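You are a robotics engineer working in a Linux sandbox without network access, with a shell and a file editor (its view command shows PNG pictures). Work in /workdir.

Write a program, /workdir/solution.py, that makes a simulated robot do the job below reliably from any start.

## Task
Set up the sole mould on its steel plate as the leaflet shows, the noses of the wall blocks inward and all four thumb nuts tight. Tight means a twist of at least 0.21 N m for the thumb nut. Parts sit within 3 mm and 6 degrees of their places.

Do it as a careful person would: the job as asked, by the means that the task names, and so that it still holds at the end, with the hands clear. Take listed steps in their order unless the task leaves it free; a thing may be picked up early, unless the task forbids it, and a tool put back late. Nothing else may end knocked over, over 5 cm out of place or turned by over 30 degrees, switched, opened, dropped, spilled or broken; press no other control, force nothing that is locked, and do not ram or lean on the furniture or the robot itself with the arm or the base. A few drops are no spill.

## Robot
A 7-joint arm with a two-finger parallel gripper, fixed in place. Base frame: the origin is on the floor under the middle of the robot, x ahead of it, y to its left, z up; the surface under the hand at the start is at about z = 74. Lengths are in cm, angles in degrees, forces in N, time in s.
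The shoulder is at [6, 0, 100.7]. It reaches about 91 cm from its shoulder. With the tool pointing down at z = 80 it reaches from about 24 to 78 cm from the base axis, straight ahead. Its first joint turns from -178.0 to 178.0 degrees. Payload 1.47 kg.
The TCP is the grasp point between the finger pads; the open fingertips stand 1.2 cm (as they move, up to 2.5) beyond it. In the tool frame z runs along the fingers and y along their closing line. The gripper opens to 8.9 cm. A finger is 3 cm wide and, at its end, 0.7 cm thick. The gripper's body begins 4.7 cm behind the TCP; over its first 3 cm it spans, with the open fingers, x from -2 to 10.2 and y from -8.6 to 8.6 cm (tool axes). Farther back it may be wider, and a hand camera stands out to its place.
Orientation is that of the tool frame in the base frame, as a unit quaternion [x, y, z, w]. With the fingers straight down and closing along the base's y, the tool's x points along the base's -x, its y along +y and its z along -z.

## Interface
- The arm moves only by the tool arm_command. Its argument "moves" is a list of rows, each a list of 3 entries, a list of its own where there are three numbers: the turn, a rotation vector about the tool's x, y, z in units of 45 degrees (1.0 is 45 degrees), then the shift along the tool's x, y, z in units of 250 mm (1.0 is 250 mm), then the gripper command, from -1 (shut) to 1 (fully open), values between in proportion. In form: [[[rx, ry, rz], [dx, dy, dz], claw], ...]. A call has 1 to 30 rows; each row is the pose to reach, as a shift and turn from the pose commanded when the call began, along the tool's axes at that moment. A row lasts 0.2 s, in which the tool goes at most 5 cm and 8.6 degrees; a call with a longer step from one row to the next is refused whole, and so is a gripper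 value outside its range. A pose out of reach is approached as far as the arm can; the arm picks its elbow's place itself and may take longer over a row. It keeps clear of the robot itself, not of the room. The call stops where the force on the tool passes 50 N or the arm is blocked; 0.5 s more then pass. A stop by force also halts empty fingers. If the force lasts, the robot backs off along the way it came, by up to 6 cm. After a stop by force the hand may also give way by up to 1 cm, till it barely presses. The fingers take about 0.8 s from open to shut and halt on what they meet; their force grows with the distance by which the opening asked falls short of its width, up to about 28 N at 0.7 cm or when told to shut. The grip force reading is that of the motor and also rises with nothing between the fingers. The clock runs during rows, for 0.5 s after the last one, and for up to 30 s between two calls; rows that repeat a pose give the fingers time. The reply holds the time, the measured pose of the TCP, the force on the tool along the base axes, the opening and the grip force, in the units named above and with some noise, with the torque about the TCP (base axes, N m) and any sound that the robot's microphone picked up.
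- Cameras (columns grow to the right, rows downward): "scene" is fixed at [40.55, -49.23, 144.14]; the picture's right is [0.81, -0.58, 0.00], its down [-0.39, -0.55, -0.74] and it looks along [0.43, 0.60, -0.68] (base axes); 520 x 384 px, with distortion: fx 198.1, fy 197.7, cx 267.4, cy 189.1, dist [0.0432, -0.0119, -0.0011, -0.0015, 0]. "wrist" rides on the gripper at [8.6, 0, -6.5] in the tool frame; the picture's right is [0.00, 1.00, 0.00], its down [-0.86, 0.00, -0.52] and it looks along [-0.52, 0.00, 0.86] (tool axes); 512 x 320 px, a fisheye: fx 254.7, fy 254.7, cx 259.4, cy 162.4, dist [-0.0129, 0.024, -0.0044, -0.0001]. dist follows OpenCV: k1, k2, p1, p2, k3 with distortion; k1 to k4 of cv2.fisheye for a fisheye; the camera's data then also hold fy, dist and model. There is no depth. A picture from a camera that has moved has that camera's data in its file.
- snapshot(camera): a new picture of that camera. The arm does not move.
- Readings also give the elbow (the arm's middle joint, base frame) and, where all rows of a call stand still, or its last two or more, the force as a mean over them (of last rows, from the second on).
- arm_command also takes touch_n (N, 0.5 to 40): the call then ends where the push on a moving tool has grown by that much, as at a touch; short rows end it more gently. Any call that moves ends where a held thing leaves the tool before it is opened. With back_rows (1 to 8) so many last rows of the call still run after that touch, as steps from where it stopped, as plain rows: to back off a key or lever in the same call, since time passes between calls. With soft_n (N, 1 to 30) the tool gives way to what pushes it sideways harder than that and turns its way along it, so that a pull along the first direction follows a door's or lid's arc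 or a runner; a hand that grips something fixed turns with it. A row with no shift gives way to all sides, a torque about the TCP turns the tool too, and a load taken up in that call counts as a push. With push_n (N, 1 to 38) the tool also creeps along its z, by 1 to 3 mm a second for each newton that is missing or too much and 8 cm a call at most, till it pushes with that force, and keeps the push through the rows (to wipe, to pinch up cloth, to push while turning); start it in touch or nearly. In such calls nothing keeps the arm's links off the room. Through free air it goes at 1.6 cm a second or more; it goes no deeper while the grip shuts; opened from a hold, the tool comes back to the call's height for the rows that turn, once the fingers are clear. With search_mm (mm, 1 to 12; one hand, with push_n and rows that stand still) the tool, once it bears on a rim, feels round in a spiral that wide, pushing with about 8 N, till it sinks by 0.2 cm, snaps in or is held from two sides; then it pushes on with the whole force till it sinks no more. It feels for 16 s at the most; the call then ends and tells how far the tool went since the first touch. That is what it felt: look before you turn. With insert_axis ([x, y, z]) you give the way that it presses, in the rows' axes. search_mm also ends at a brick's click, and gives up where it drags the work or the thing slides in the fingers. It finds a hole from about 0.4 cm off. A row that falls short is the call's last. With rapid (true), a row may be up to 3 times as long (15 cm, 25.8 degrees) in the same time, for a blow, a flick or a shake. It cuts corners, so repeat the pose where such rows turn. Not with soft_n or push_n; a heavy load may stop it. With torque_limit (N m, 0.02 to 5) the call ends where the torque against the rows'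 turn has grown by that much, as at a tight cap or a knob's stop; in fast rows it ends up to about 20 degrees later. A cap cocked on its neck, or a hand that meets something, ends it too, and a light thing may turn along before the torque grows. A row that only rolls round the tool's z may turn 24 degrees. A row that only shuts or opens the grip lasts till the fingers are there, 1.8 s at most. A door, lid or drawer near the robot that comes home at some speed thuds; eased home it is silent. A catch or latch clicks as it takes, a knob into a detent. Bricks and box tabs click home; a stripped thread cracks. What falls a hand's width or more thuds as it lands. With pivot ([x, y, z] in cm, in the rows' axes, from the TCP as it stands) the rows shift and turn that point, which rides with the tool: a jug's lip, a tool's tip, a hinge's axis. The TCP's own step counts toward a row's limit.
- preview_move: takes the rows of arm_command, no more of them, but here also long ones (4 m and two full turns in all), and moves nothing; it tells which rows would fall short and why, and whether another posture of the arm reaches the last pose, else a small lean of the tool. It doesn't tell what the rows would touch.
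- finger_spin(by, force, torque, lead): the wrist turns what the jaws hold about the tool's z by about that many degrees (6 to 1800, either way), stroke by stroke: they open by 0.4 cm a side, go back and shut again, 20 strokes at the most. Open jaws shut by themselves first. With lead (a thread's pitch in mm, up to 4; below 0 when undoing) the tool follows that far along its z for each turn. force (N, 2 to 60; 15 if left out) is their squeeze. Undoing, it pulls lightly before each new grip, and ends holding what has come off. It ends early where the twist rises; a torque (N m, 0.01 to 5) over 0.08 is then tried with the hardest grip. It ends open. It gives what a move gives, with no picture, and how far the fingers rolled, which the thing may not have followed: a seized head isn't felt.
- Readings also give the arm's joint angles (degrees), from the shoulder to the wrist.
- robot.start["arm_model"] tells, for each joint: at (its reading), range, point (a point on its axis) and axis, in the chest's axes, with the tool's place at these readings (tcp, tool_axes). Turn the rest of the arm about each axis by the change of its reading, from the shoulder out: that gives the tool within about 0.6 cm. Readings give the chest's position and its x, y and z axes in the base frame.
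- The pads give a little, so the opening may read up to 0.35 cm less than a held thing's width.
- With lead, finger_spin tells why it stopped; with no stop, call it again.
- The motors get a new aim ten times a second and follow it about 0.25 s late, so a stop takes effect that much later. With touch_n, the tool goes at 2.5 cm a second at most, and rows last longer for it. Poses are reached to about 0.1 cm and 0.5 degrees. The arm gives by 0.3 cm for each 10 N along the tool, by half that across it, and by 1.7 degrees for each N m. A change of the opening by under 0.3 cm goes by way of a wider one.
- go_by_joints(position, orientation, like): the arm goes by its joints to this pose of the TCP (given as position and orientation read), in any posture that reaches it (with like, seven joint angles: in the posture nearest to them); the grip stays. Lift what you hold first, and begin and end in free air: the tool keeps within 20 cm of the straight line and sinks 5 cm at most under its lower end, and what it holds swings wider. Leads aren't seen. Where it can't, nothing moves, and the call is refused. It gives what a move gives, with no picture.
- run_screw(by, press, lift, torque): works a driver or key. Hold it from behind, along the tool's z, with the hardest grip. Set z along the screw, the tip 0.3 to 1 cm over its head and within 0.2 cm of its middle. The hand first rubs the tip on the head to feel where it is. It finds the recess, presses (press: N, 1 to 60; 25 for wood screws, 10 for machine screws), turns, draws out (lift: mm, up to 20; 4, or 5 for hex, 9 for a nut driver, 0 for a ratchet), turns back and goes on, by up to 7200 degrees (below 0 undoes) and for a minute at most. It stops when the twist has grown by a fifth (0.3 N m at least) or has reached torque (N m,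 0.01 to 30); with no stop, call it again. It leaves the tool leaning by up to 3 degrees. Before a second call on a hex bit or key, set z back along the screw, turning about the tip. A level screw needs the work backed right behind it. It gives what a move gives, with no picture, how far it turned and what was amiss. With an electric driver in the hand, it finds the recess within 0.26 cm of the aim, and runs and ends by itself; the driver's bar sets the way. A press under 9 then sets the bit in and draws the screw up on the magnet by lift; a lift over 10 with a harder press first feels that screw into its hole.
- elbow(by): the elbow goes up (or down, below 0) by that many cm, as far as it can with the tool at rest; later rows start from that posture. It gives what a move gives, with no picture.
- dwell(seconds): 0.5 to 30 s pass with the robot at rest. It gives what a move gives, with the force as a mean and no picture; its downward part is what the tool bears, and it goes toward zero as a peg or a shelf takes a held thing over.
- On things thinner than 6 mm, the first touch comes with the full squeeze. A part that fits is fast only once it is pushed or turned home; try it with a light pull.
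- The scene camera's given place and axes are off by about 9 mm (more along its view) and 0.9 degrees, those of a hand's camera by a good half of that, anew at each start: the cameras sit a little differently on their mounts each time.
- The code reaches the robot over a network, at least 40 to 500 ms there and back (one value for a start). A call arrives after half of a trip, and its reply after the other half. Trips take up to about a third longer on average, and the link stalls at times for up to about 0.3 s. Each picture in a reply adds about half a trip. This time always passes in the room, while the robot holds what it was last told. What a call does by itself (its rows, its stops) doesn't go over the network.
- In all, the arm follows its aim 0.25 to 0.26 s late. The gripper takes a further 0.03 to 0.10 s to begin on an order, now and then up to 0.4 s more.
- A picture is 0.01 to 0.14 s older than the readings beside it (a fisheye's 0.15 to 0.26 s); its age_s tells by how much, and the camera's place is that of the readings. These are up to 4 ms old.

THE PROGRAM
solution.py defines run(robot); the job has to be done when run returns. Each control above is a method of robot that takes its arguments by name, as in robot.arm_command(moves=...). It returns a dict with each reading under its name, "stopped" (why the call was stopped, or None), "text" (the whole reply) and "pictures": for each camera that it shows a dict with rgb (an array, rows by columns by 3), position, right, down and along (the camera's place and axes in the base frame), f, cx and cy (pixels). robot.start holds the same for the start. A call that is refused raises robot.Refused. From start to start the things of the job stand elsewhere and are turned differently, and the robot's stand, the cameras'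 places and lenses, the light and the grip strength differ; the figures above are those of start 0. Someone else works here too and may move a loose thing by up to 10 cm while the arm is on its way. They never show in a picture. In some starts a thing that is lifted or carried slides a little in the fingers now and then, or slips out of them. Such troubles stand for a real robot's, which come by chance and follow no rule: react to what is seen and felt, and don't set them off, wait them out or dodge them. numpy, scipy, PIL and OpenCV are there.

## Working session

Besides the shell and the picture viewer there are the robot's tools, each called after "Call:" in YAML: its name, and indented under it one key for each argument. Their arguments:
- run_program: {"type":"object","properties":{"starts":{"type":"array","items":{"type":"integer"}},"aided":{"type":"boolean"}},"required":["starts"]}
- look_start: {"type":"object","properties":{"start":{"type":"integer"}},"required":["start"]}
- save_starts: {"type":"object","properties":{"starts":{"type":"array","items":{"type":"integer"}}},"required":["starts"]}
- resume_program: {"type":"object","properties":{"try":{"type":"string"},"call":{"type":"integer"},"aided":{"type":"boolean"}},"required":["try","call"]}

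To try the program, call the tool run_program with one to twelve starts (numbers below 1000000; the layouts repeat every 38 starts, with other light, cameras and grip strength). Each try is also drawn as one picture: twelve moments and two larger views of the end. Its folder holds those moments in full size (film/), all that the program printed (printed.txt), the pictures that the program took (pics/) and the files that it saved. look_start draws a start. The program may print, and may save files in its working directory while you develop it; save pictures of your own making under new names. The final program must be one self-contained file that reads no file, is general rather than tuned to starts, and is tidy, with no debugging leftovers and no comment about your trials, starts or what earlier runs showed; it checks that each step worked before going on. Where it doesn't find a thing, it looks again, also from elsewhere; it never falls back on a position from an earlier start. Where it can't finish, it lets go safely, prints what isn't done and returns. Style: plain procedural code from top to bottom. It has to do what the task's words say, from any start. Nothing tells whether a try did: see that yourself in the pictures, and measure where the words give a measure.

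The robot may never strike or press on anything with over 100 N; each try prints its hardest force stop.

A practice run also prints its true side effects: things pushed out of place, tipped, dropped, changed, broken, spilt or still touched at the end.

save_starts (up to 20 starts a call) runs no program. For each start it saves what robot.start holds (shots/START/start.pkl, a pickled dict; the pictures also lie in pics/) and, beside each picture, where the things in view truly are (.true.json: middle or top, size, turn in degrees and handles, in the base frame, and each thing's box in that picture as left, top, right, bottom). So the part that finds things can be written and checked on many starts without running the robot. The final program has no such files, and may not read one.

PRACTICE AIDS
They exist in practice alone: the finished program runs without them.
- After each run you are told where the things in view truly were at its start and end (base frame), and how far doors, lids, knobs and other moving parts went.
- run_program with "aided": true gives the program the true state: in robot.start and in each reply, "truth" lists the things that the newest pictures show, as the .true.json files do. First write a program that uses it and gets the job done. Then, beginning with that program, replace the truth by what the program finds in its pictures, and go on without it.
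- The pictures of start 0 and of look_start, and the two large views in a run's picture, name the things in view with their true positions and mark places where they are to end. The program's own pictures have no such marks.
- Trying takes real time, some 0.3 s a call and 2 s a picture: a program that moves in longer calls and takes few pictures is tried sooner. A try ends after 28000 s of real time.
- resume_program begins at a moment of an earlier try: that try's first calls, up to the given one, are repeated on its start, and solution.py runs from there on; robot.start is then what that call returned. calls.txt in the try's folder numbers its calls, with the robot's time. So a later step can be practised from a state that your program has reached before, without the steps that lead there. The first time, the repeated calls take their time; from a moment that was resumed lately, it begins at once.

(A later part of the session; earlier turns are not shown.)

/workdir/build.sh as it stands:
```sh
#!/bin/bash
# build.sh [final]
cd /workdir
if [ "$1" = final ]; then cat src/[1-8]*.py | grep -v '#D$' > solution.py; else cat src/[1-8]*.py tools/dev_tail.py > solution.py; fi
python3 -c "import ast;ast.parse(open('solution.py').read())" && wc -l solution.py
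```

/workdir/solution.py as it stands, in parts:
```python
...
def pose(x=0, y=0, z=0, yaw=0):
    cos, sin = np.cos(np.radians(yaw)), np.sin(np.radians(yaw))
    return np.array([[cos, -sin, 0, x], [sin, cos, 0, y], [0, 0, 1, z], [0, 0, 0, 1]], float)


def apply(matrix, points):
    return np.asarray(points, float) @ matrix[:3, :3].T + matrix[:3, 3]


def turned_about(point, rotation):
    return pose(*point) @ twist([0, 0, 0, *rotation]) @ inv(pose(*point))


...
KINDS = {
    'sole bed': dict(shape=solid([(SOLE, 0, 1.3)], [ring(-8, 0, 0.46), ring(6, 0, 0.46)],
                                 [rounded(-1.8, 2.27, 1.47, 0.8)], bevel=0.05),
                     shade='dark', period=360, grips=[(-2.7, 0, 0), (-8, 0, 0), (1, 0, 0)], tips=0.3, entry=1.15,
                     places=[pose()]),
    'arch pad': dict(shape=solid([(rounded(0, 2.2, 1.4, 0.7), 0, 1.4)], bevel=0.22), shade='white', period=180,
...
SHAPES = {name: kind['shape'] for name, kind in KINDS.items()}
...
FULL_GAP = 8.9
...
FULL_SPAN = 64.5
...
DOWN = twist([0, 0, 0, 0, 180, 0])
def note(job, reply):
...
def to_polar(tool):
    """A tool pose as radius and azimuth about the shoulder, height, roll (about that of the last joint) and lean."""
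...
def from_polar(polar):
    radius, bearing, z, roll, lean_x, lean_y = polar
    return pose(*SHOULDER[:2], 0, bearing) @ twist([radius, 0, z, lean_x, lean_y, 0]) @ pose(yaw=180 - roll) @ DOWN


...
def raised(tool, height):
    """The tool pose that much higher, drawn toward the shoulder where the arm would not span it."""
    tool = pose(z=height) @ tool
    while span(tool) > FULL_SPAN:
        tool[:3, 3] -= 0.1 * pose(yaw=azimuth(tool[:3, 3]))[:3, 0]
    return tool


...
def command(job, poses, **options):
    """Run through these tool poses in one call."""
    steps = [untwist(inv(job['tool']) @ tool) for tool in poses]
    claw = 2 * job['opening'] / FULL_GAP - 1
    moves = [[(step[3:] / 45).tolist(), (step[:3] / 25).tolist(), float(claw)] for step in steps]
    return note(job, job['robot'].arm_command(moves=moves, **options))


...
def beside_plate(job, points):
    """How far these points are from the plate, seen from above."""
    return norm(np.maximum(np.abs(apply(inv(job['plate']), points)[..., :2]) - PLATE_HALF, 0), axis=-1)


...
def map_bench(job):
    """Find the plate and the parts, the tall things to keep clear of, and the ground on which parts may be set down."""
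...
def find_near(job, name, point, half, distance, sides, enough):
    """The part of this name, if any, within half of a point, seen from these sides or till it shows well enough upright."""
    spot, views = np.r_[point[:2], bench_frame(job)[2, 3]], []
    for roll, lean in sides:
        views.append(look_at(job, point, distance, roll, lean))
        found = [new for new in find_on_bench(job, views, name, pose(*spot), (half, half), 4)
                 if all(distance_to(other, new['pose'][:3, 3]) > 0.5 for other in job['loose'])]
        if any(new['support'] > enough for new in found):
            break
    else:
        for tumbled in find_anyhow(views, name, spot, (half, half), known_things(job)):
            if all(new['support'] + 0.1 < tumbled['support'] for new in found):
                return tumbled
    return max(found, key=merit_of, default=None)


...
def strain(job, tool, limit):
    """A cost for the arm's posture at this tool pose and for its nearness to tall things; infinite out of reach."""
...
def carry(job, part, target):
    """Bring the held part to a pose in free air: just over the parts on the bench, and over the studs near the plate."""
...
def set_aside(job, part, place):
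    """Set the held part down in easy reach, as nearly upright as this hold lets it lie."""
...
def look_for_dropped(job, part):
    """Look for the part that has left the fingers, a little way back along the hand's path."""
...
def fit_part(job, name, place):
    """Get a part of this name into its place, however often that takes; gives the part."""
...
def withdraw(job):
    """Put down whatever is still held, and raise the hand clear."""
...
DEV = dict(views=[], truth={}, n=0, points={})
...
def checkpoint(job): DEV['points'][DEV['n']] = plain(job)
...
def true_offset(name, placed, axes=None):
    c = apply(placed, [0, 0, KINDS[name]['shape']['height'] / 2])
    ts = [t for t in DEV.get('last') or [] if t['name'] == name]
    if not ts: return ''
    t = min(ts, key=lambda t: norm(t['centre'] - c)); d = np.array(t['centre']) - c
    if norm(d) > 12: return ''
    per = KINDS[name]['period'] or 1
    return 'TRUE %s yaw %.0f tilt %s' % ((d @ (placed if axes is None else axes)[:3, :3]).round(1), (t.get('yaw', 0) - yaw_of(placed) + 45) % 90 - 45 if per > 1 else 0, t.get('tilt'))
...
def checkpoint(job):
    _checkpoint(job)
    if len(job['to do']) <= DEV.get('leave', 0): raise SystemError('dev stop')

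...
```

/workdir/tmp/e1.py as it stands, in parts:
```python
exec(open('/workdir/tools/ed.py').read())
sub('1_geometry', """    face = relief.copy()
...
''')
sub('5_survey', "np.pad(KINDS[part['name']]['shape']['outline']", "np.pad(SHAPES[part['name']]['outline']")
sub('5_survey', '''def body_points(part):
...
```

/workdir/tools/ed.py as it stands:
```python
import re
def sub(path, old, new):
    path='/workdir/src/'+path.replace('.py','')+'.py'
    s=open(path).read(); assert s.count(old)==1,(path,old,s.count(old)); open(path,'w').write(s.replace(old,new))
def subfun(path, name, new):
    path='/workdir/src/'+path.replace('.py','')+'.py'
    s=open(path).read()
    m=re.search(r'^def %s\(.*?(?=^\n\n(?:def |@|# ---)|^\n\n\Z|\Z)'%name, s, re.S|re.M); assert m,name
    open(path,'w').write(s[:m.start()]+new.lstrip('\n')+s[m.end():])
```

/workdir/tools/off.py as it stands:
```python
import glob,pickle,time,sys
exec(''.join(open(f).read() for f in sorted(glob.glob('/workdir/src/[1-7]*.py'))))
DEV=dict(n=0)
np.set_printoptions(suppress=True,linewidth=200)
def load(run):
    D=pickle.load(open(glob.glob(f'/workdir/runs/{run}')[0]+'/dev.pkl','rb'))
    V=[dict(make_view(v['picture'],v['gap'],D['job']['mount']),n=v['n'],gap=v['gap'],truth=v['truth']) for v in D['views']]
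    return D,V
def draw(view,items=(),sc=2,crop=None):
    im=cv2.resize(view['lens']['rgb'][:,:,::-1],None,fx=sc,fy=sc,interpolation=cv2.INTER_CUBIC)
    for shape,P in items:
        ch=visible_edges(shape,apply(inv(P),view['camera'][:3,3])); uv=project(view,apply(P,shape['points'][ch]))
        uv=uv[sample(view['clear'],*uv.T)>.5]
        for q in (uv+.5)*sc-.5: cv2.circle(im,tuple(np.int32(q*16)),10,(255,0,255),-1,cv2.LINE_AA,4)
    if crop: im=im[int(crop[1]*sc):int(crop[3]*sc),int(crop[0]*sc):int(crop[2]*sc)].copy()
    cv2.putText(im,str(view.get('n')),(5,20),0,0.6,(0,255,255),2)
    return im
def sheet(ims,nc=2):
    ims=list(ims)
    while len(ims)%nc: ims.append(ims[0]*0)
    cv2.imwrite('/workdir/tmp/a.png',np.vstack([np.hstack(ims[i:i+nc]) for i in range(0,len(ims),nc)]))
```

Call:
resume_program:
  try: "017_start48"
  call: 381
  aided: true

```text
start 48: the program ran to its end; ended at 1137 s after 82 calls; force stops 0; side effects: ml green on the floor; picture: runs/019_start48/film.png
truly, at the start (base frame, cm): mould plate middle [42.5, 36.9, 77.1], turned -46.0 degrees; sole bed middle [33.0, 21.0, 74.6], turned 135.0 degrees; arch pad middle [17.8, 30.9, 74.7], turned -86.0 degrees; heel pad middle [25.1, 64.8, 75.4], turned 121.0 degrees; toe pad middle [74.5, 7.1, 75.4], turned -45.0 degrees; red wall block middle [56.2, 9.5, 75.4], turned -134.0 degrees; blue wall block middle [47.7, 1.9, 75.4], turned -8.0 degrees; green wall block middle [63.8, -3.2, 75.4], turned 80.0 degrees; slotted cover middle [64.6, 25.5, 75.4], turned 56.0 degrees; red wall block middle [14.0, 60.1, 75.4], turned 22.0 degrees; blue wall block middle [3.8, 50.9, 75.4], turned -118.0 degrees; green wall block middle [-4.5, 60.5, 75.4], turned -55.0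 degrees; slotted cover middle [27.4, 53.6, 75.4], turned 51.0 degrees; thumb nut middle [19.8, 39.5, 74.7], turned 39.0 degrees; thumb nut middle [16.3, 43.5, 74.7], turned -111.0 degrees; thumb nut middle [51.4, -6.3, 74.7], turned 20.0 degrees
truly, at the end (base frame, cm): mould plate middle [42.5, 36.9, 77.1], turned -46.0 degrees; sole bed middle [40.7, 36.9, 76.8], turned -44.0 degrees; arch pad middle [18.8, 30.8, 74.7], turned -84.0 degrees; heel pad middle [25.1, 64.8, 75.4], turned 121.0 degrees; toe pad middle [76.6, 13.2, 75.4], turned -71.0 degrees; red wall block middle [34.8, 35.7, 77.8], turned 133.0 degrees; blue wall block middle [47.0, 41.1, 76.8], turned -46.0 degrees; green wall block middle [50.4, 38.1, 76.8], turned -46.0 degrees; slotted cover middle [64.6, 25.5, 75.4], turned 56.0 degrees; red wall block middle [43.7, 44.4, 76.8], turned -46.0 degrees; blue wall block middle [37.9, 32.5, 77.8], turned 133.0 degrees; slotted cover middle [27.4, 53.6, 75.4], turned 51.0 degrees; thumb nut middle [19.8, 39.5, 74.7], turned 39.0 degrees; thumb nut middle [16.3, 43.5, 74.7], turned -111.0 degrees; thumb nut middle [51.4, -6.3, 74.7], turned 20.0 degrees; thumb nut middle [52.3, 16.2, 74.7], turned 175.0 degrees
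<run_path>.GiveUp: no green wall block was found
real 949 s, cpu 754 s, 463 calls
```

```bash
cd /workdir
python3 - <<'E'
exec(open('/workdir/tools/ed.py').read())
sub('5_survey', "new['pose'][:3, 3]) > 0.5 for other in job['loose'])]", "new['pose'][:3, 3]) > 0.5 for other in job['loose'] + job['placed'])]")
E
cat > tools/droptest.py <<'E'

RND = np.random.default_rng(); DEV['t0'] = time.time()
class Again(Exception): pass
_lower_into = lower_into
def drop(job, part, target):
    start = job['tool'] @ job['held']
    a, b = to_polar(start @ DOWN), to_polar(target @ DOWN)
    share = RND.uniform(0.1, 0.95)
    radius, bearing = np.clip(a[0] + (b[0] - a[0]) * share + RND.uniform(-4, 4), 45, 66), a[1] + (b[1] - a[1]) * share + RND.uniform(-14, 14)
    polar = to_polar(job['tool']); polar[:2] = radius, bearing; polar[3] = RND.uniform(-100, 100); polar[4:] = 0
    tool = from_polar(polar)
    tool = turned_about(tool[:3, 3], tool[:3, 1] * RND.uniform(-40, 40)) @ tool
    if strain(job, pose(z=5) @ tool, FULL_SPAN) > 3: tool = from_polar(polar)
    mid = tool @ job['held']
    way = pose(yaw=bearing + RND.choice([-70, 70]))[:3, 0]
    pts = apply(mid, SHAPES[part['name']]['points'])
    ahead = np.vstack([pts, pts + 6 * way])
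    mid[2, 3] += job['plate'][2, 3] + np.interp(beside_plate(job, ahead).min(), (4, 10), (6.7, 3.5)) + RND.uniform(0, 1) - pts[:, 2].min()
    carry(job, part, mid)
    held, job['held'] = job['held'], None
    job['opening'] = min(FULL_GAP, job['reading']['finger_gap'] + 1)
    v = RND.uniform(0.5, 2.5) * way
    command(job, [raised(pose(*v * k) @ job['tool'], 0) for k in (1, 2, 3, 3)])
    job['held'] = held
    print('INJECT', part['name'], DEV['n'], 'real', round(time.time() - DEV['t0']))
    part['pose'] = mid
    look_for_dropped(job, part)
    raise Again
def lower_into(job, part, target):
    if not DEV.get('dropping'): return _lower_into(job, part, target)
    print('UPRIGHT IN HAND', part['name'], true_offset(part['name'], job['tool'] @ job['held']))
    DEV['count'] += 1
    if DEV['count'] > DEV['drops']:
        set_aside(job, part, target); raise Again
    drop(job, part, target)
_search_bench = search_bench
def search_bench(job, name, shift):
    if not DEV.get('dropping'): return _search_bench(job, name, shift)
    print('WOULD SEARCH', name)
def _run(robot):
    job = dict(robot=robot, mount=np.eye(4), opening=FULL_GAP, inner=np.inf, held=None, loose=[], placed=[], rests=[], tall=np.zeros((0, 3)))
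    job['to do'] = [(name, place) for name, kind in KINDS.items() for place in kind['places']]
    DEV['J'] = job; note(job, robot.start); map_bench(job)
    for _ in range(DEV['first']):
        name, place = job['to do'][0]
        part = fit_part(job, name, job['plate'] @ place)
        job['loose'] = [other for other in job['loose'] if other is not part]; job['placed'].append(part); job['to do'].pop(0)
    DEV['dropping'] = True; todo = job['to do']; dead = []
    while time.time() - DEV['t0'] < DEV['limit']:
        name = RND.choice(DEV['names'])
        same = [p for p in job['loose'] if p['name'] == name]
        if not same: continue
        mine = same[RND.integers(len(same))]; others = [p for p in same if p is not mine]
        job['loose'] = [p for p in job['loose'] if not any(p is o for o in others)]; job['placed'] += others
        places = [s for s in todo if s[0] == name]; job['to do'] = [places[RND.integers(len(places))]]
        DEV['count'] = 0; print('=====', name); checkpoint(job)
        while DEV['count'] <= DEV['drops'] and time.time() - DEV['t0'] < DEV['limit']:
            try:
                fit_part(job, name, job['plate'] @ job['to do'][0][1]); print('FELL IN PLACE'); break
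            except Again: checkpoint(job)
            except GiveUp as e:
                print('FAILED', e, DEV['n']); checkpoint(job); withdraw(job)
                job['placed'] += [p for p in job['loose'] if p['name'] == name]; job['loose'] = [p for p in job['loose'] if p['name'] != name]
                break
        job['placed'] = [p for p in job['placed'] if not any(p is o for o in others)]; job['loose'] += others
    withdraw(job); print('end')
DEV.update(first=4, drops=3, limit=2700, names=['thumb nut'] * 3 + ['red wall block', 'blue wall block', 'green wall block'])
E
./build.sh && cat tools/droptest.py >> solution.py
```

```text
1460 solution.py
```

Call:
run_program:
  starts: [39,42,46,51]
  aided: true

```text
start 39: the program ran to its end; ended at 2489 s after 1084 calls; force stops 0; side effects: none; picture: runs/020_start39/film.png
truly, at the start (base frame, cm): mould plate middle [55.4, 39.1, 77.1], turned -55.0 degrees; sole bed middle [40.8, 22.6, 74.6], turned 147.0 degrees; arch pad middle [30.3, 34.0, 74.7], turned 29.0 degrees; heel pad middle [33.6, 66.6, 75.4], turned 61.0 degrees; toe pad middle [84.9, 22.0, 75.4], turned 76.0 degrees; red wall block middle [77.8, 10.4, 75.4], turned 143.0 degrees; blue wall block middle [54.4, 9.9, 75.4], turned 18.0 degrees; green wall block middle [64.2, 4.0, 75.4], turned -30.0 degrees; slotted cover middle [68.2, 19.9, 75.4], turned 47.0 degrees; red wall block middle [24.5, 57.0, 75.4], turned 122.0 degrees; blue wall block middle [26.7, 43.0, 75.4], turned 153.0 degrees; green wall block middle [16.9, 47.0, 75.4], turned -10.0 degrees; slotted cover middle [40.4, 55.7, 75.4], turned 44.0 degrees; thumb nut middle [15.3, 59.4, 74.7], turned -116.0 degrees; thumb nut middle [20.6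, 67.8, 74.7], turned -143.0 degrees; thumb nut middle [75.5, -1.0, 74.7], turned 80.0 degrees
truly, at the end (base frame, cm): mould plate middle [55.4, 39.1, 77.1], turned -55.0 degrees; sole bed middle [55.3, 39.1, 76.0], turned -55.0 degrees; arch pad middle [54.3, 40.6, 76.6], turned 125.0 degrees; heel pad middle [48.6, 48.8, 76.8], turned -54.0 degrees; toe pad middle [62.1, 29.6, 76.8], turned -55.0 degrees; red wall block middle [77.8, 10.4, 75.4], turned 143.0 degrees; blue wall block middle [54.4, 9.9, 75.4], turned 18.0 degrees; green wall block middle [68.1, 8.4, 75.4], turned 35.0 degrees; slotted cover middle [68.5, 19.4, 75.4], turned 49.0 degrees; red wall block middle [24.3, 57.2, 75.4], turned 117.0 degrees; blue wall block middle [36.7, 35.3, 75.4], turned 81.0 degrees; green wall block middle [45.5, 23.0, 75.4], turned 5.0 degrees; slotted cover middle [40.4, 55.6, 75.4], turned 44.0 degrees; thumb nut middle [49.2, 49.4, 79.0], turned 120.0 degrees; thumb nut middle [16.8, 55.1, 75.3], turned 162.0 degrees; thumb nut middle [75.5, -1.0, 74.7], turned 80.0 degrees
end
real 2830 s, cpu 989 s, 1084 calls

start 42: the program ran to its end; ended at 2462 s after 1076 calls; force stops 0; side effects: none; picture: runs/020_start42/film.png
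truly, at the start (base frame, cm): mould plate middle [58.6, 0.7, 77.1], turned -85.0 degrees; sole bed middle [36.8, 8.3, 74.6], turned -95.0 degrees; arch pad middle [49.5, 32.6, 74.7], turned -55.0 degrees; heel pad middle [62.3, 36.1, 75.4], turned -85.0 degrees; toe pad middle [47.4, -33.7, 75.4], turned -173.0 degrees; red wall block middle [63.2, -44.4, 75.4], turned -175.0 degrees; blue wall block middle [44.6, -47.7, 75.4], turned 166.0 degrees; green wall block middle [73.0, -22.5, 75.4], turned -174.0 degrees; slotted cover middle [53.6, -24.5, 75.4], turned 0.0 degrees; red wall block middle [34.2, 38.3, 75.4], turned -66.0 degrees; blue wall block middle [41.0, 45.1, 75.4], turned 91.0 degrees; green wall block middle [41.8, 33.2, 75.4], turned 10.0 degrees; slotted cover middle [58.4, 23.2, 75.4], turned 0.0 degrees; thumb nut middle [61.2, 47.5, 74.7], turned -115.0 degrees; thumb nut middle [38.1, 23.6, 74.7], turned -126.0 degrees; thumb nut middle [40.3, -13.1, 74.7], turned -30.0 degrees
truly, at the end (base frame, cm): mould plate middle [58.6, 0.7, 77.1], turned -85.0 degrees; sole bed middle [58.6, 0.7, 76.0], turned -85.0 degrees; arch pad middle [58.4, 2.4, 76.6], turned 95.0 degrees; heel pad middle [57.7, 12.5, 76.8], turned -85.0 degrees; toe pad middle [59.6, -11.0, 76.8], turned -86.0 degrees; red wall block middle [63.2, -44.4, 75.4], turned -175.0 degrees; blue wall block middle [44.6, -47.7, 75.4], turned 166.0 degrees; green wall block middle [61.6, -34.1, 75.4], turned 171.0 degrees; slotted cover middle [53.6, -24.8, 75.4], turned 2.0 degrees; red wall block middle [58.7, 30.8, 75.4], turned 79.0 degrees; blue wall block middle [41.0, 45.1, 75.4], turned 91.0 degrees; green wall block middle [41.8, 33.2, 75.4], turned 10.0 degrees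; slotted cover middle [58.4, 23.2, 75.4], turned 0.0 degrees; thumb nut middle [61.2, 47.5, 74.7], turned -115.0 degrees; thumb nut middle [38.1, 23.6, 74.7], turned -126.0 degrees; thumb nut middle [41.2, -30.8, 74.7], turned 161.0 degrees
end
real 2769 s, cpu 943 s, 1076 calls

start 46: the program ran to its end; ended at 2597 s after 1073 calls; force stops 0; side effects: none; picture: runs/020_start46/film.png
truly, at the start (base frame, cm): mould plate middle [40.1, 34.5, 77.1], turned -46.0 degrees; sole bed middle [30.1, 22.0, 74.6], turned 132.0 degrees; arch pad middle [7.8, 46.6, 74.7], turned -63.0 degrees; heel pad middle [16.8, 61.0, 75.4], turned 42.0 degrees; toe pad middle [67.3, 11.5, 75.4], turned 132.0 degrees; red wall block middle [55.5, 40.2, 75.4], turned -142.0 degrees; blue wall block middle [75.3, 0.6, 75.4], turned -149.0 degrees; green wall block middle [52.5, 1.9, 75.4], turned 70.0 degrees; slotted cover middle [55.0, 15.1, 75.4], turned 46.0 degrees; red wall block middle [2.3, 64.1, 75.4], turned 4.0 degrees; blue wall block middle [-2.6, 52.5, 75.4], turned 144.0 degrees; green wall block middle [14.1, 40.1, 75.4], turned 74.0 degrees; slotted cover middle [31.4, 58.1, 75.4], turned 36.0 degrees; thumb nut middle [27.0, 70.4, 74.7], turned 175.0 degrees; thumb nut middle [10.7, 55.6, 74.7], turned 59.0 degrees; thumb nut middle [71.3, -5.6, 74.7], turned 60.0 degrees
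truly, at the end (base frame, cm): mould plate middle [40.1, 34.5, 77.1], turned -46.0 degrees; heel pad middle [31.9, 42.9, 76.8], turned -46.0 degrees; toe pad middle [48.3, 26.1, 76.8], turned -46.0 degrees; red wall block middle [17.5, 57.7, 75.4], turned -151.0 degrees; blue wall block middle [75.3, 0.6, 75.4], turned -149.0 degrees; green wall block middle [61.0, 5.9, 75.4], turned 13.0 degrees; slotted cover middle [55.0, 15.1, 75.4], turned 46.0 degrees; red wall block middle [2.3, 64.1, 75.4], turned 4.0 degrees; blue wall block middle [-2.6, 52.5, 75.4], turned 144.0 degrees; green wall block middle [14.1, 40.1, 75.4], turned 74.0 degrees; slotted cover middle [31.4, 58.1, 75.4], turned 36.0 degrees; thumb nut middle [27.0, 70.4, 74.7], turned 175.0 degrees; thumb nut middle [4.5, 60.8, 75.2], turned -104.0 degrees; thumb nut middle [68.3, 16.4, 74.7], turned -23.0 degrees; cover rest middle [31.4, 58.1, 74.5], turned 36.0 degrees; parts bin middle [32.9, 87.4, 80.2], turned -47.0 degrees
end
real 2767 s, cpu 892 s, 1073 calls

start 51: the program ran to its end; ended at 2628 s after 1056 calls; force stops 0; side effects: none; picture: runs/020_start51/film.png
truly, at the start (base frame, cm): mould plate middle [46.7, 38.8, 77.1], turned 117.0 degrees; sole bed middle [35.6, 20.8, 74.6], turned 136.0 degrees; arch pad middle [12.9, 55.3, 74.7], turned 90.0 degrees; heel pad middle [22.1, 65.5, 75.4], turned 42.0 degrees; toe pad middle [79.2, 18.4, 75.4], turned -37.0 degrees; red wall block middle [55.0, 6.3, 75.4], turned -159.0 degrees; blue wall block middle [75.1, 8.5, 75.4], turned 134.0 degrees; green wall block middle [68.7, -7.9, 75.4], turned -152.0 degrees; slotted cover middle [67.1, 20.3, 75.4], turned 55.0 degrees; red wall block middle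 [10.4, 67.6, 75.4], turned -49.0 degrees; blue wall block middle [42.4, 73.9, 75.4], turned -93.0 degrees; green wall block middle [3.3, 51.5, 75.4], turned 23.0 degrees; slotted cover middle [32.4, 58.3, 75.4], turned 46.0 degrees; thumb nut middle [22.0, 48.3, 74.7], turned -73.0 degrees; thumb nut middle [30.5, 72.0, 74.7], turned -137.0 degrees; thumb nut middle [48.6, 11.4, 74.7], turned -37.0 degrees
truly, at the end (base frame, cm): mould plate middle [46.7, 38.8, 77.1], turned 117.0 degrees; sole bed middle [46.8, 38.7, 76.0], turned 117.0 degrees; arch pad middle [47.6, 37.2, 76.6], turned 117.0 degrees; heel pad middle [52.1, 28.3, 76.8], turned 116.0 degrees; toe pad middle [41.3, 49.2, 76.8], turned 117.0 degrees; red wall block middle [55.0, 6.3, 75.4], turned -159.0 degrees; blue wall block middle [75.1, 8.5, 75.4], turned 134.0 degrees; green wall block middle [68.7, -7.9, 75.4], turned -152.0 degrees; slotted cover middle [67.1, 20.3, 75.4], turned 55.0 degrees; red wall block middle [10.4, 67.6, 75.4], turned -49.0 degrees; blue wall block middle [42.4, 73.9, 75.4], turned -93.0 degrees; green wall block middle [3.3, 51.5, 75.4], turned 23.0 degrees; slotted cover middle [32.4, 58.3, 75.4], turned 46.0 degrees; thumb nut middle [22.0, 48.3, 74.7], turned -73.0 degrees; thumb nut middle [30.5, 72.0, 74.7], turned -137.0 degrees; thumb nut middle [48.6, 11.4, 74.7], turned -37.0 degrees
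end
real 2843 s, cpu 1078 s, 1056 calls
```

```bash
cd /workdir && cat > tools/dsum.py <<'E'
import sys,re,glob
for f in sorted(glob.glob(f'/workdir/runs/{sys.argv[1]}_*/log.txt')):
    print('##',f.split('/')[-2]); line=''
    for l in open(f):
        l=l.rstrip()
        if l.startswith('INJECT'): print(line); w=l.split(); line='%s@%s:'%(w[1][:3],w[-3])
        elif 'FOUND' in l:
            m=re.search(r'tilt (\d+) ([\d.]+) (\d+)(.*)',l); t=re.search(r'TRUE \[(.*?)\].*tilt (\d+)',l)
            line+=' [%s|%s'%(m[1],m[2])+(' T%s e%.1f]'%(t[2],sum(float(x)**2 for x in t[1].split())**.5) if t else ']')
        elif re.search(r' (fetch|direct) \d+$',l): m=re.search(r'([-\d.]+) (fetch|direct) (\d+)$',l); line+=' %s%s'%(m[2][0],m[1].split('.')[0])
        elif 'NO GRIP' in l: line+=' NOGRIP'
        elif 'set down' in l: line+=' set%s'%re.search(r'\] (\d+) \[',l)[1]
        elif l.startswith('UPRIGHT'): t=re.search(r'tilt (\d+)',l); line+=' OK%s'%(t[1] if t else '')
        elif l.startswith(('FAILED','WOULD','FELL','Traceback')): line+=' '+l[:60]
        elif 'STOP' in l and 'left the tool' in l: line+=' SLIP'
        elif l.startswith('====='): line+=' //'
    print(line)
E
python3 tools/dsum.py 020
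```

```text
## 020_start39
 d0 d0 d0 f17 set0 d0 // d0 OK0
gre@160: [47|0.7 T48 e0.2] f17 set0 d0 OK0
gre@213: [14|0.68 T15 e0.1] f13 set0 d0 OK0
gre@261: [0|0.74 T180 e0.1] d0 OK180 set0 // d0 OK
thu@308: [0|0.84] d0 OK
thu@337: WOULD SEARCH thumb nut WOULD SEARCH thumb nut FAILED no thumb nut was found 359 // d0 OK0
blu@376: [0|0.74 T180 e0.1] d0 OK180
blu@404: [9|0.79 T174 e0.1] f15 set0 d0 OK180
blu@453: [4|0.75 T175 e0.1] f12 set0 d0 OK180 set0 // d0 OK180
gre@522: [0|0.8 T0 e0.1] d0 OK0
gre@551: [0|0.78 T0 e0.2] d0 OK0
gre@579: [78|0.68 T76 e0.2] f33 set36 [1|0.79 T0 e0.2] f12 set0 d0 OK0 set0 // d0 OK0
gre@679: [0|0.64 T180 e0.1] d10 OK180
gre@708: [87|0.62 T90 e0.2] f23 set30 [0|0.74 T180 e0.1] d0 OK180
gre@776: [87|0.65 T90 e0.1] f31 set90 [88|0.62 T90 e0.1] f21 set18 [0|0.69 T0 e0.2] d0 OK0 set0 // d0 OK1
thu@902: [0|0.78 T0 e0.1] d0 OK0
thu@933: [70|0.58] f27 NOGRIP WOULD SEARCH thumb nut WOULD SEARCH thumb nut FAILED no thumb nut was found 984 // d0 OK0
thu@999: [179|0.75 T180 e0.0] f19 set104 [0|0.81 T0 e0.1] d0 OK0
thu@1062:
## 020_start42
 d0 d0 d9 d0 // d5 OK0
gre@144: [0|0.76 T180 e0.0] d0 OK180
gre@174: [0|0.73 T180 e0.0] d5 OK180
gre@203: [89|0.69 T90 e0.1] f19 set18 [0|0.93 T0 e0.1] d0 OK0 set0 // d0 OK0
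red@294: [0|0.81 T180 e0.0] d0 [0|0.87 T180 e0.0] d1 OK180
red@348: [1|0.92 T0 e0.1] f12 set0 d0 OK0
red@400: [87|0.73 T90 e0.1] f40 NOGRIP [86|0.7 T90 e0.1] f41 set90 [87|0.7 T90 e0.1] f25 set36 [0|0.93 T0 e0.0] d0 OK0 SLIP [89|0.69 T90 e0.1] f22 set24 [0|0.89 T0 e0.0] d0 OK0 set0 // d0 OK0
thu@631: [1|0.92 T0 e0.1] f13 set0 d0 OK1
thu@683: [0|0.86 T0 e0.1] d0 OK1
thu@710: [178|0.87 T180 e0.1] f16 [0|0.87 T0 e0.1] d0 OK1 set0 // d0 OK
thu@787: [0|0.89] d0 OK
thu@815: [1|0.85] f15 set0 d0 OK
thu@865: [179|0.84] f21 set140 [179|0.88] f16 set104 [91|0.77] f26 set90 [92|0.75] f20 set43 [43|0.91] f16 set26 [0|0.87] d0 OK set0
## 020_start46
 d0 d0 d0 d1 // d0 OK0
thu@156: [179|0.84 T180 e0.1] f21 set132 [179|0.88 T180 e0.1] f16 [179|0.87 T180 e0.2] f16 set104 [91|0.87 T90 e0.1] f22 set44 [43|0.94 T42 e0.1] f15 set0 d0 OK0
thu@344: [0|0.92 T0 e0.1] d0 OK0
thu@375: [1|0.93 T0 e0.2] f12 set0 d0 OK0 set0 // d0 OK0
gre@451: [0|0.8 T180 e0.1] d0 OK180
gre@481: [1|0.82 T180 e0.1] f12 set0 d0 OK180
gre@530: [1|0.85 T180 e0.0] f12 set0 d0 OK180 set0 // d1 OK0
red@610: [16|0.92 T163 e0.1] f14 set0 d0 OK180
red@667: [0|0.9 T0 e0.0] d0 OK1
red@698: [0|0.92 T0 e0.0] d0 OK0 set0 // d0 OK180
gre@746: [1|0.9 T180 e0.1] f12 set0 d0 OK180
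gre@794: [87|0.71 T90 e0.1] f28 set48 [0|0.91 T180 e0.0] d0 OK180
gre@869: [0|0.92 T0 e0.1] d1 OK0 set0 // d0 OK1
thu@924: [2|0.86 T0 e0.1] f12 set0 d0 OK1
thu@981: [88|0.75 T90 e0.1] f21 set44 [0|0.89 T0 e0.1] d0 OK0
thu@1052: [56|0.82 T54 e0.1]
## 020_start51
 d0 [0|0.91 T0 e0.1] d0 d0 d0 f15 set0 d0 // d0 OK0
thu@192: [0|0.93 T0 e0.2] d0 OK1
thu@222: [179|0.84] f25 NOGRIP [179|0.84] f28 NOGRIP [1|0.67] f28 NOGRIP [3|0.71] f29 NOGRIP [3|0.68] f34 NOGRIP [1|0.66] f36 set0 d0 [179|0.84 T180 e0.1] f16 SLIP [179|0.83 T180 e0.1] f16 set104 [90|0.77 T90 e0.1] f19 set44 [0|0.95 T0 e0.1] d0 OK1
thu@569: [178|0.85] f22 NOGRIP [3|0.64] f17 NOGRIP [178|0.84] f27 NOGRIP [2|0.69] f25 NOGRIP [2|0.67] f29 NOGRIP [2|0.68] f32 NOGRIP [179|0.83] f38 NOGRIP [179|0.83] f38 NOGRIP [4|0.68] f39 NOGRIP [179|0.83] f45 NOGRIP [3|0.68] f38 NOGRIP [179|0.85] f47 NOGRIP [179|0.83] f55 NOGRIP [4|0.74] f51 NOGRIP [179|0.85] FAILED the thumb nut does not go into its place 1054
```

```bash
cd /workdir && grep -A12 "INJECT thumb nut 337" runs/020_start39/log.txt | cut -c1-200 | head -8; grep -A22 "INJECT thumb nut 933" runs/020_start39/log.txt | cut -c1-200| grep -v FIND | head -12;  grep -A32 "INJECT thumb nut 569" runs/020_start51/log.txt | cut -c1-220| grep -v FIND | head -22; python3 - <<'E'
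exec(open('/workdir/tools/off.py').read())
ims=[]
for run,ns in (('020_start39',(340,343,945,951)),('020_start51',(234,240,583,590,594))):
    D=pickle.load(open(f'/workdir/runs/{run}/dev.pkl','rb'))
    for n in ns:
        v=min(D['views'],key=lambda v:abs(v['n']-n)); ims.append(draw(dict(lens=v['picture'],n=v['n']),sc=1))
sheet(ims,3)
E
```

```text
INJECT thumb nut 337 real 913
   SLIPPED [11.   4.4  7.6] 337 None
   untwine [ 11.  18.  22. 115. -17.  19.  12.] [ 32.  18.   0. 115.   0.  18.  -0.] [ 32.  17.   1. 116.   1.  18.  -1.] 341
   FIND thumb nut []
   FIND thumb nut []
   FIND thumb nut []
   ANYHOW thumb nut [67.4 51.4 77.7 24.3 59.5 91.2] tilt 57 [(0.73, 0.6), (0.68, 0.6), (0.72, 0.62), (0.7, 0.52), (0.73, 0.6), (0.73, 0.6), (0.73, 0.6), (0.43, 0.43)] 2
   untwine [  30.   55.   21.   54.  -21.   54. -100.] [  41.   55.    0.   54.    0.   53. -109.] [  40.   53.    2.   55.   -2.   53. -108.] 348
INJECT thumb nut 933 real 2545
   SLIPPED [-15.5   1.2   7.6] 933 None
   ANYHOW thumb nut [ 63.5  36.   76.7 -67.2   8.9  55.6] tilt 65 [(0.52, 0.71), (0.52, 0.76), (0.52, 0.7), (0.51, 0.72), (0.52, 0.7), (0.52, 0.7), (0.53, 0.71), (0.44, 0.52)] 1
   untwine [ 47.  49. -28.  60.  22.  75.  99.] [ 31.  49.   0.  60.   0.  73. 109.] [ 32.  46.  -1.  61.   1.  73. 108.] 951
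   ANYHOW thumb nut [ 63.1  36.   76.9 -58.9 -42.3 -49.8] tilt 70 [(0.53, 0.56), (0.52, 0.57), (0.53, 0.58), (0.53, 0.56), (0.53, 0.57), (0.52, 0.57), (0.52, 0.55), (0.34, 0.37)] 2
   FOUND thumb nut [63.  36.7 77.2] tilt 70 0.58 953 
thumb nut [63.1 36.  76.9] r 67.5 tilt 70 (315, 0, 4) 27.4 fetch 953
   measure [ 0.02 -0.02 -0.  ] [0.79] 957 
   measure [-0.04 -0.03 -0.  ] [0.83] 959 
   at grasp [ 0.07  0.03 -0.05  0.26  0.24 -0.03] None
   NO GRIP True 0.0 2.7
   untwine [ 16.  37.  30.  81. -23.  58. -52.] [ 37.  37.   0.  81.   0.  55. -65.] [ 37.  34.   1.  81.  -2.  55. -64.] 971
INJECT thumb nut 569 real 1514
   SLIPPED [-2.7 -5.   7.7] 569 None
   ANYHOW thumb nut [53.5 37.6 74.8 -0.1  0.5 20.8] tilt 0 [(0.64, 0.78), (0.64, 0.79), (0.64, 0.78), (0.64, 0.89), (0.63, 0.78), (0.65, 0.78), (0.62, 0.78), (0.64, 0.88)] 1
   untwine [ 54.  30. -21.  89.  12.  63. 101.] [ 37.  30.   0.  89.   0.  62. 109.] [ 37.  29.  -0.  89.   0.  62. 109.] 587
   ANYHOW thumb nut [  53.6   37.7   76.9 -101.2  146.9   -0.9] tilt 2 [(0.67, 0.66), (0.67, 0.65), (0.67, 0.66), (0.68, 0.66), (0.67, 0.66), (0.67, 0.65), (0.66, 0.65), (0.62, 0.85)] 7
   FOUND thumb nut [53.6 37.7 76.1] tilt 178 0.85 589 
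thumb nut [53.6 37.7 76.9] r 60.7 tilt 2 (135, 180, 4) 22.9 fetch 589
   measure [ 0.03 -0.01 -0.  ] [0.99] 593 TRUE [-0.1  0.1  0. ] yaw 0 tilt 180
   measure [-0.06  0.02 -0.  ] [0.86] 595 TRUE [-0.   0.1  0. ] yaw 0 tilt 180
   at grasp [ 0.02  0.03 -0.07 -0.12 -0.11  0.02] None
   NO GRIP True 0.0 2.7
   untwine [ 21.  22.  26. 102. -14.  48. -55.] [ 44.  22.   0. 102.   0.  47. -65.] [ 43.  20.   2. 102.  -2.  47. -63.] 608
   ANYHOW thumb nut [53.5 37.6 74.8  0.4  1.  30. ] tilt 1 [(0.67, 0.82), (0.68, 0.82), (0.67, 0.82), (0.66, 0.83), (0.66, 0.82), (0.68, 0.81), (0.66, 0.82), (0.64, 0.91)] 1
   untwine [ 61.  32. -30.  89.  17.  64.  98.] [ 37.  32.   0.  89.   0.  62. 109.] [ 37.  28.  -0.  90.   0.  62. 108.] 619
   ANYHOW thumb nut [53.6 37.7 74.9 -0.9 -2.9 -3.3] tilt 3 [(0.67, 0.63), (0.67, 0.64), (0.67, 0.63), (0.67, 0.63), (0.67, 0.63), (0.66, 0.63), (0.67, 0.63), (0.61, 0.8)] 1
   FOUND thumb nut [53.6 37.7 75.7] tilt 3 0.64 621 
thumb nut [53.6 37.7 74.9] r 60.7 tilt 3 ((0, 0, 45), 180, -6, 0, 0) 17.4 fetch 621
   measure [ 0.05 -0.05 -0.  ] [0.68] 625 TRUE [-0.1  0.2  0.4] yaw 0 tilt 180
   measure [-0.   -0.01 -0.  ] [0.65] 627 TRUE [-0.1  0.2  0.4] yaw 0 tilt 180
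   at grasp [-0.05  0.02 -0.15  0.02 -0.42  0.05] None
   NO GRIP True 0.0 2.69
```

View /workdir/tmp/a.png

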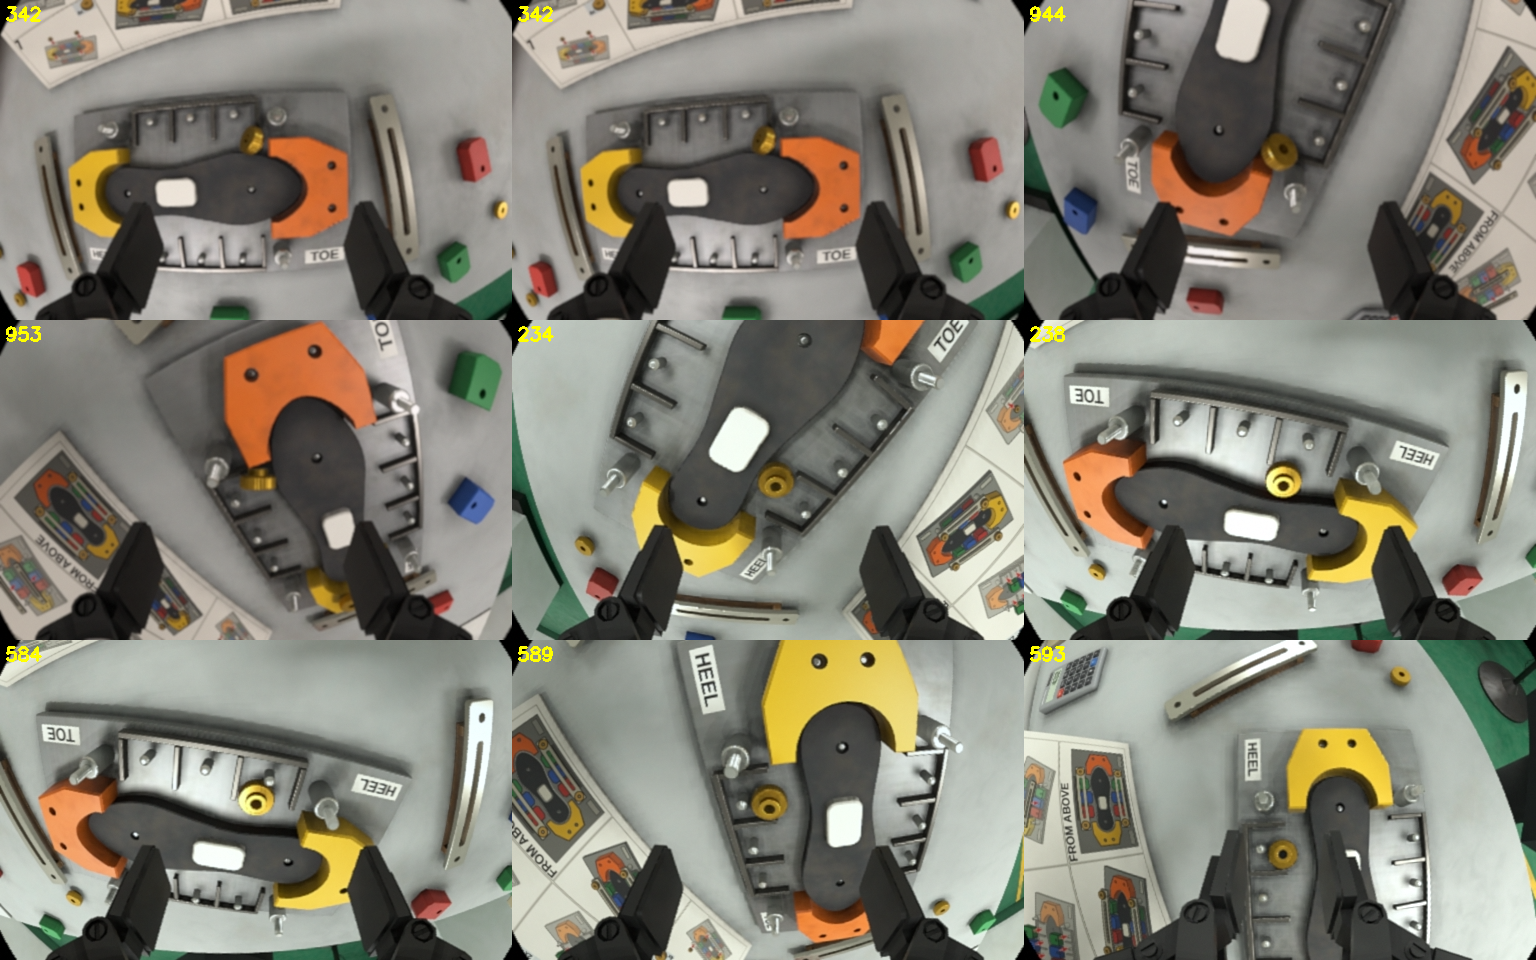

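```bash
cd /workdir && python3 - <<'E'
exec(open('/workdir/tools/off.py').read())
ims=[]
import re
D=pickle.load(open(f'/workdir/runs/020_start46/dev.pkl','rb'))
L=[l for l in open('/workdir/runs/020_start46/log.txt') if l.startswith('   measure') or ' wall block [' in l or 'thumb nut [' in l]
sel={}
name=None;k=0
for l in L:
    if not l.startswith('   '): name=l.split(' [')[0]; k=0; continue
    k+=1
    m=re.search(r'\] (\d+) TRUE.*tilt (\d+)',l)
    if m and k==2 and 'block' in (name or '') and m[2] in('0','180'): sel.setdefault((name,m[2]),[]).append(int(m[1]))
print(sel)
for key in sorted(sel):
    for n in sel[key][:2]:
        v=min(D['views'],key=lambda v:abs(v['n']-n)); im=draw(dict(lens=v['picture'],n=key[1]+' '+str(n)),sc=2.4,crop=(180,100,340,260)); ims.append(im)
sheet(ims,4)
E
```

```text
{('green wall block', '0'): [442, 892], ('green wall block', '180'): [473, 504, 523, 557, 577, 740, 766, 785, 858], ('red wall block', '0'): [599, 691, 720], ('red wall block', '180'): [659]}
```

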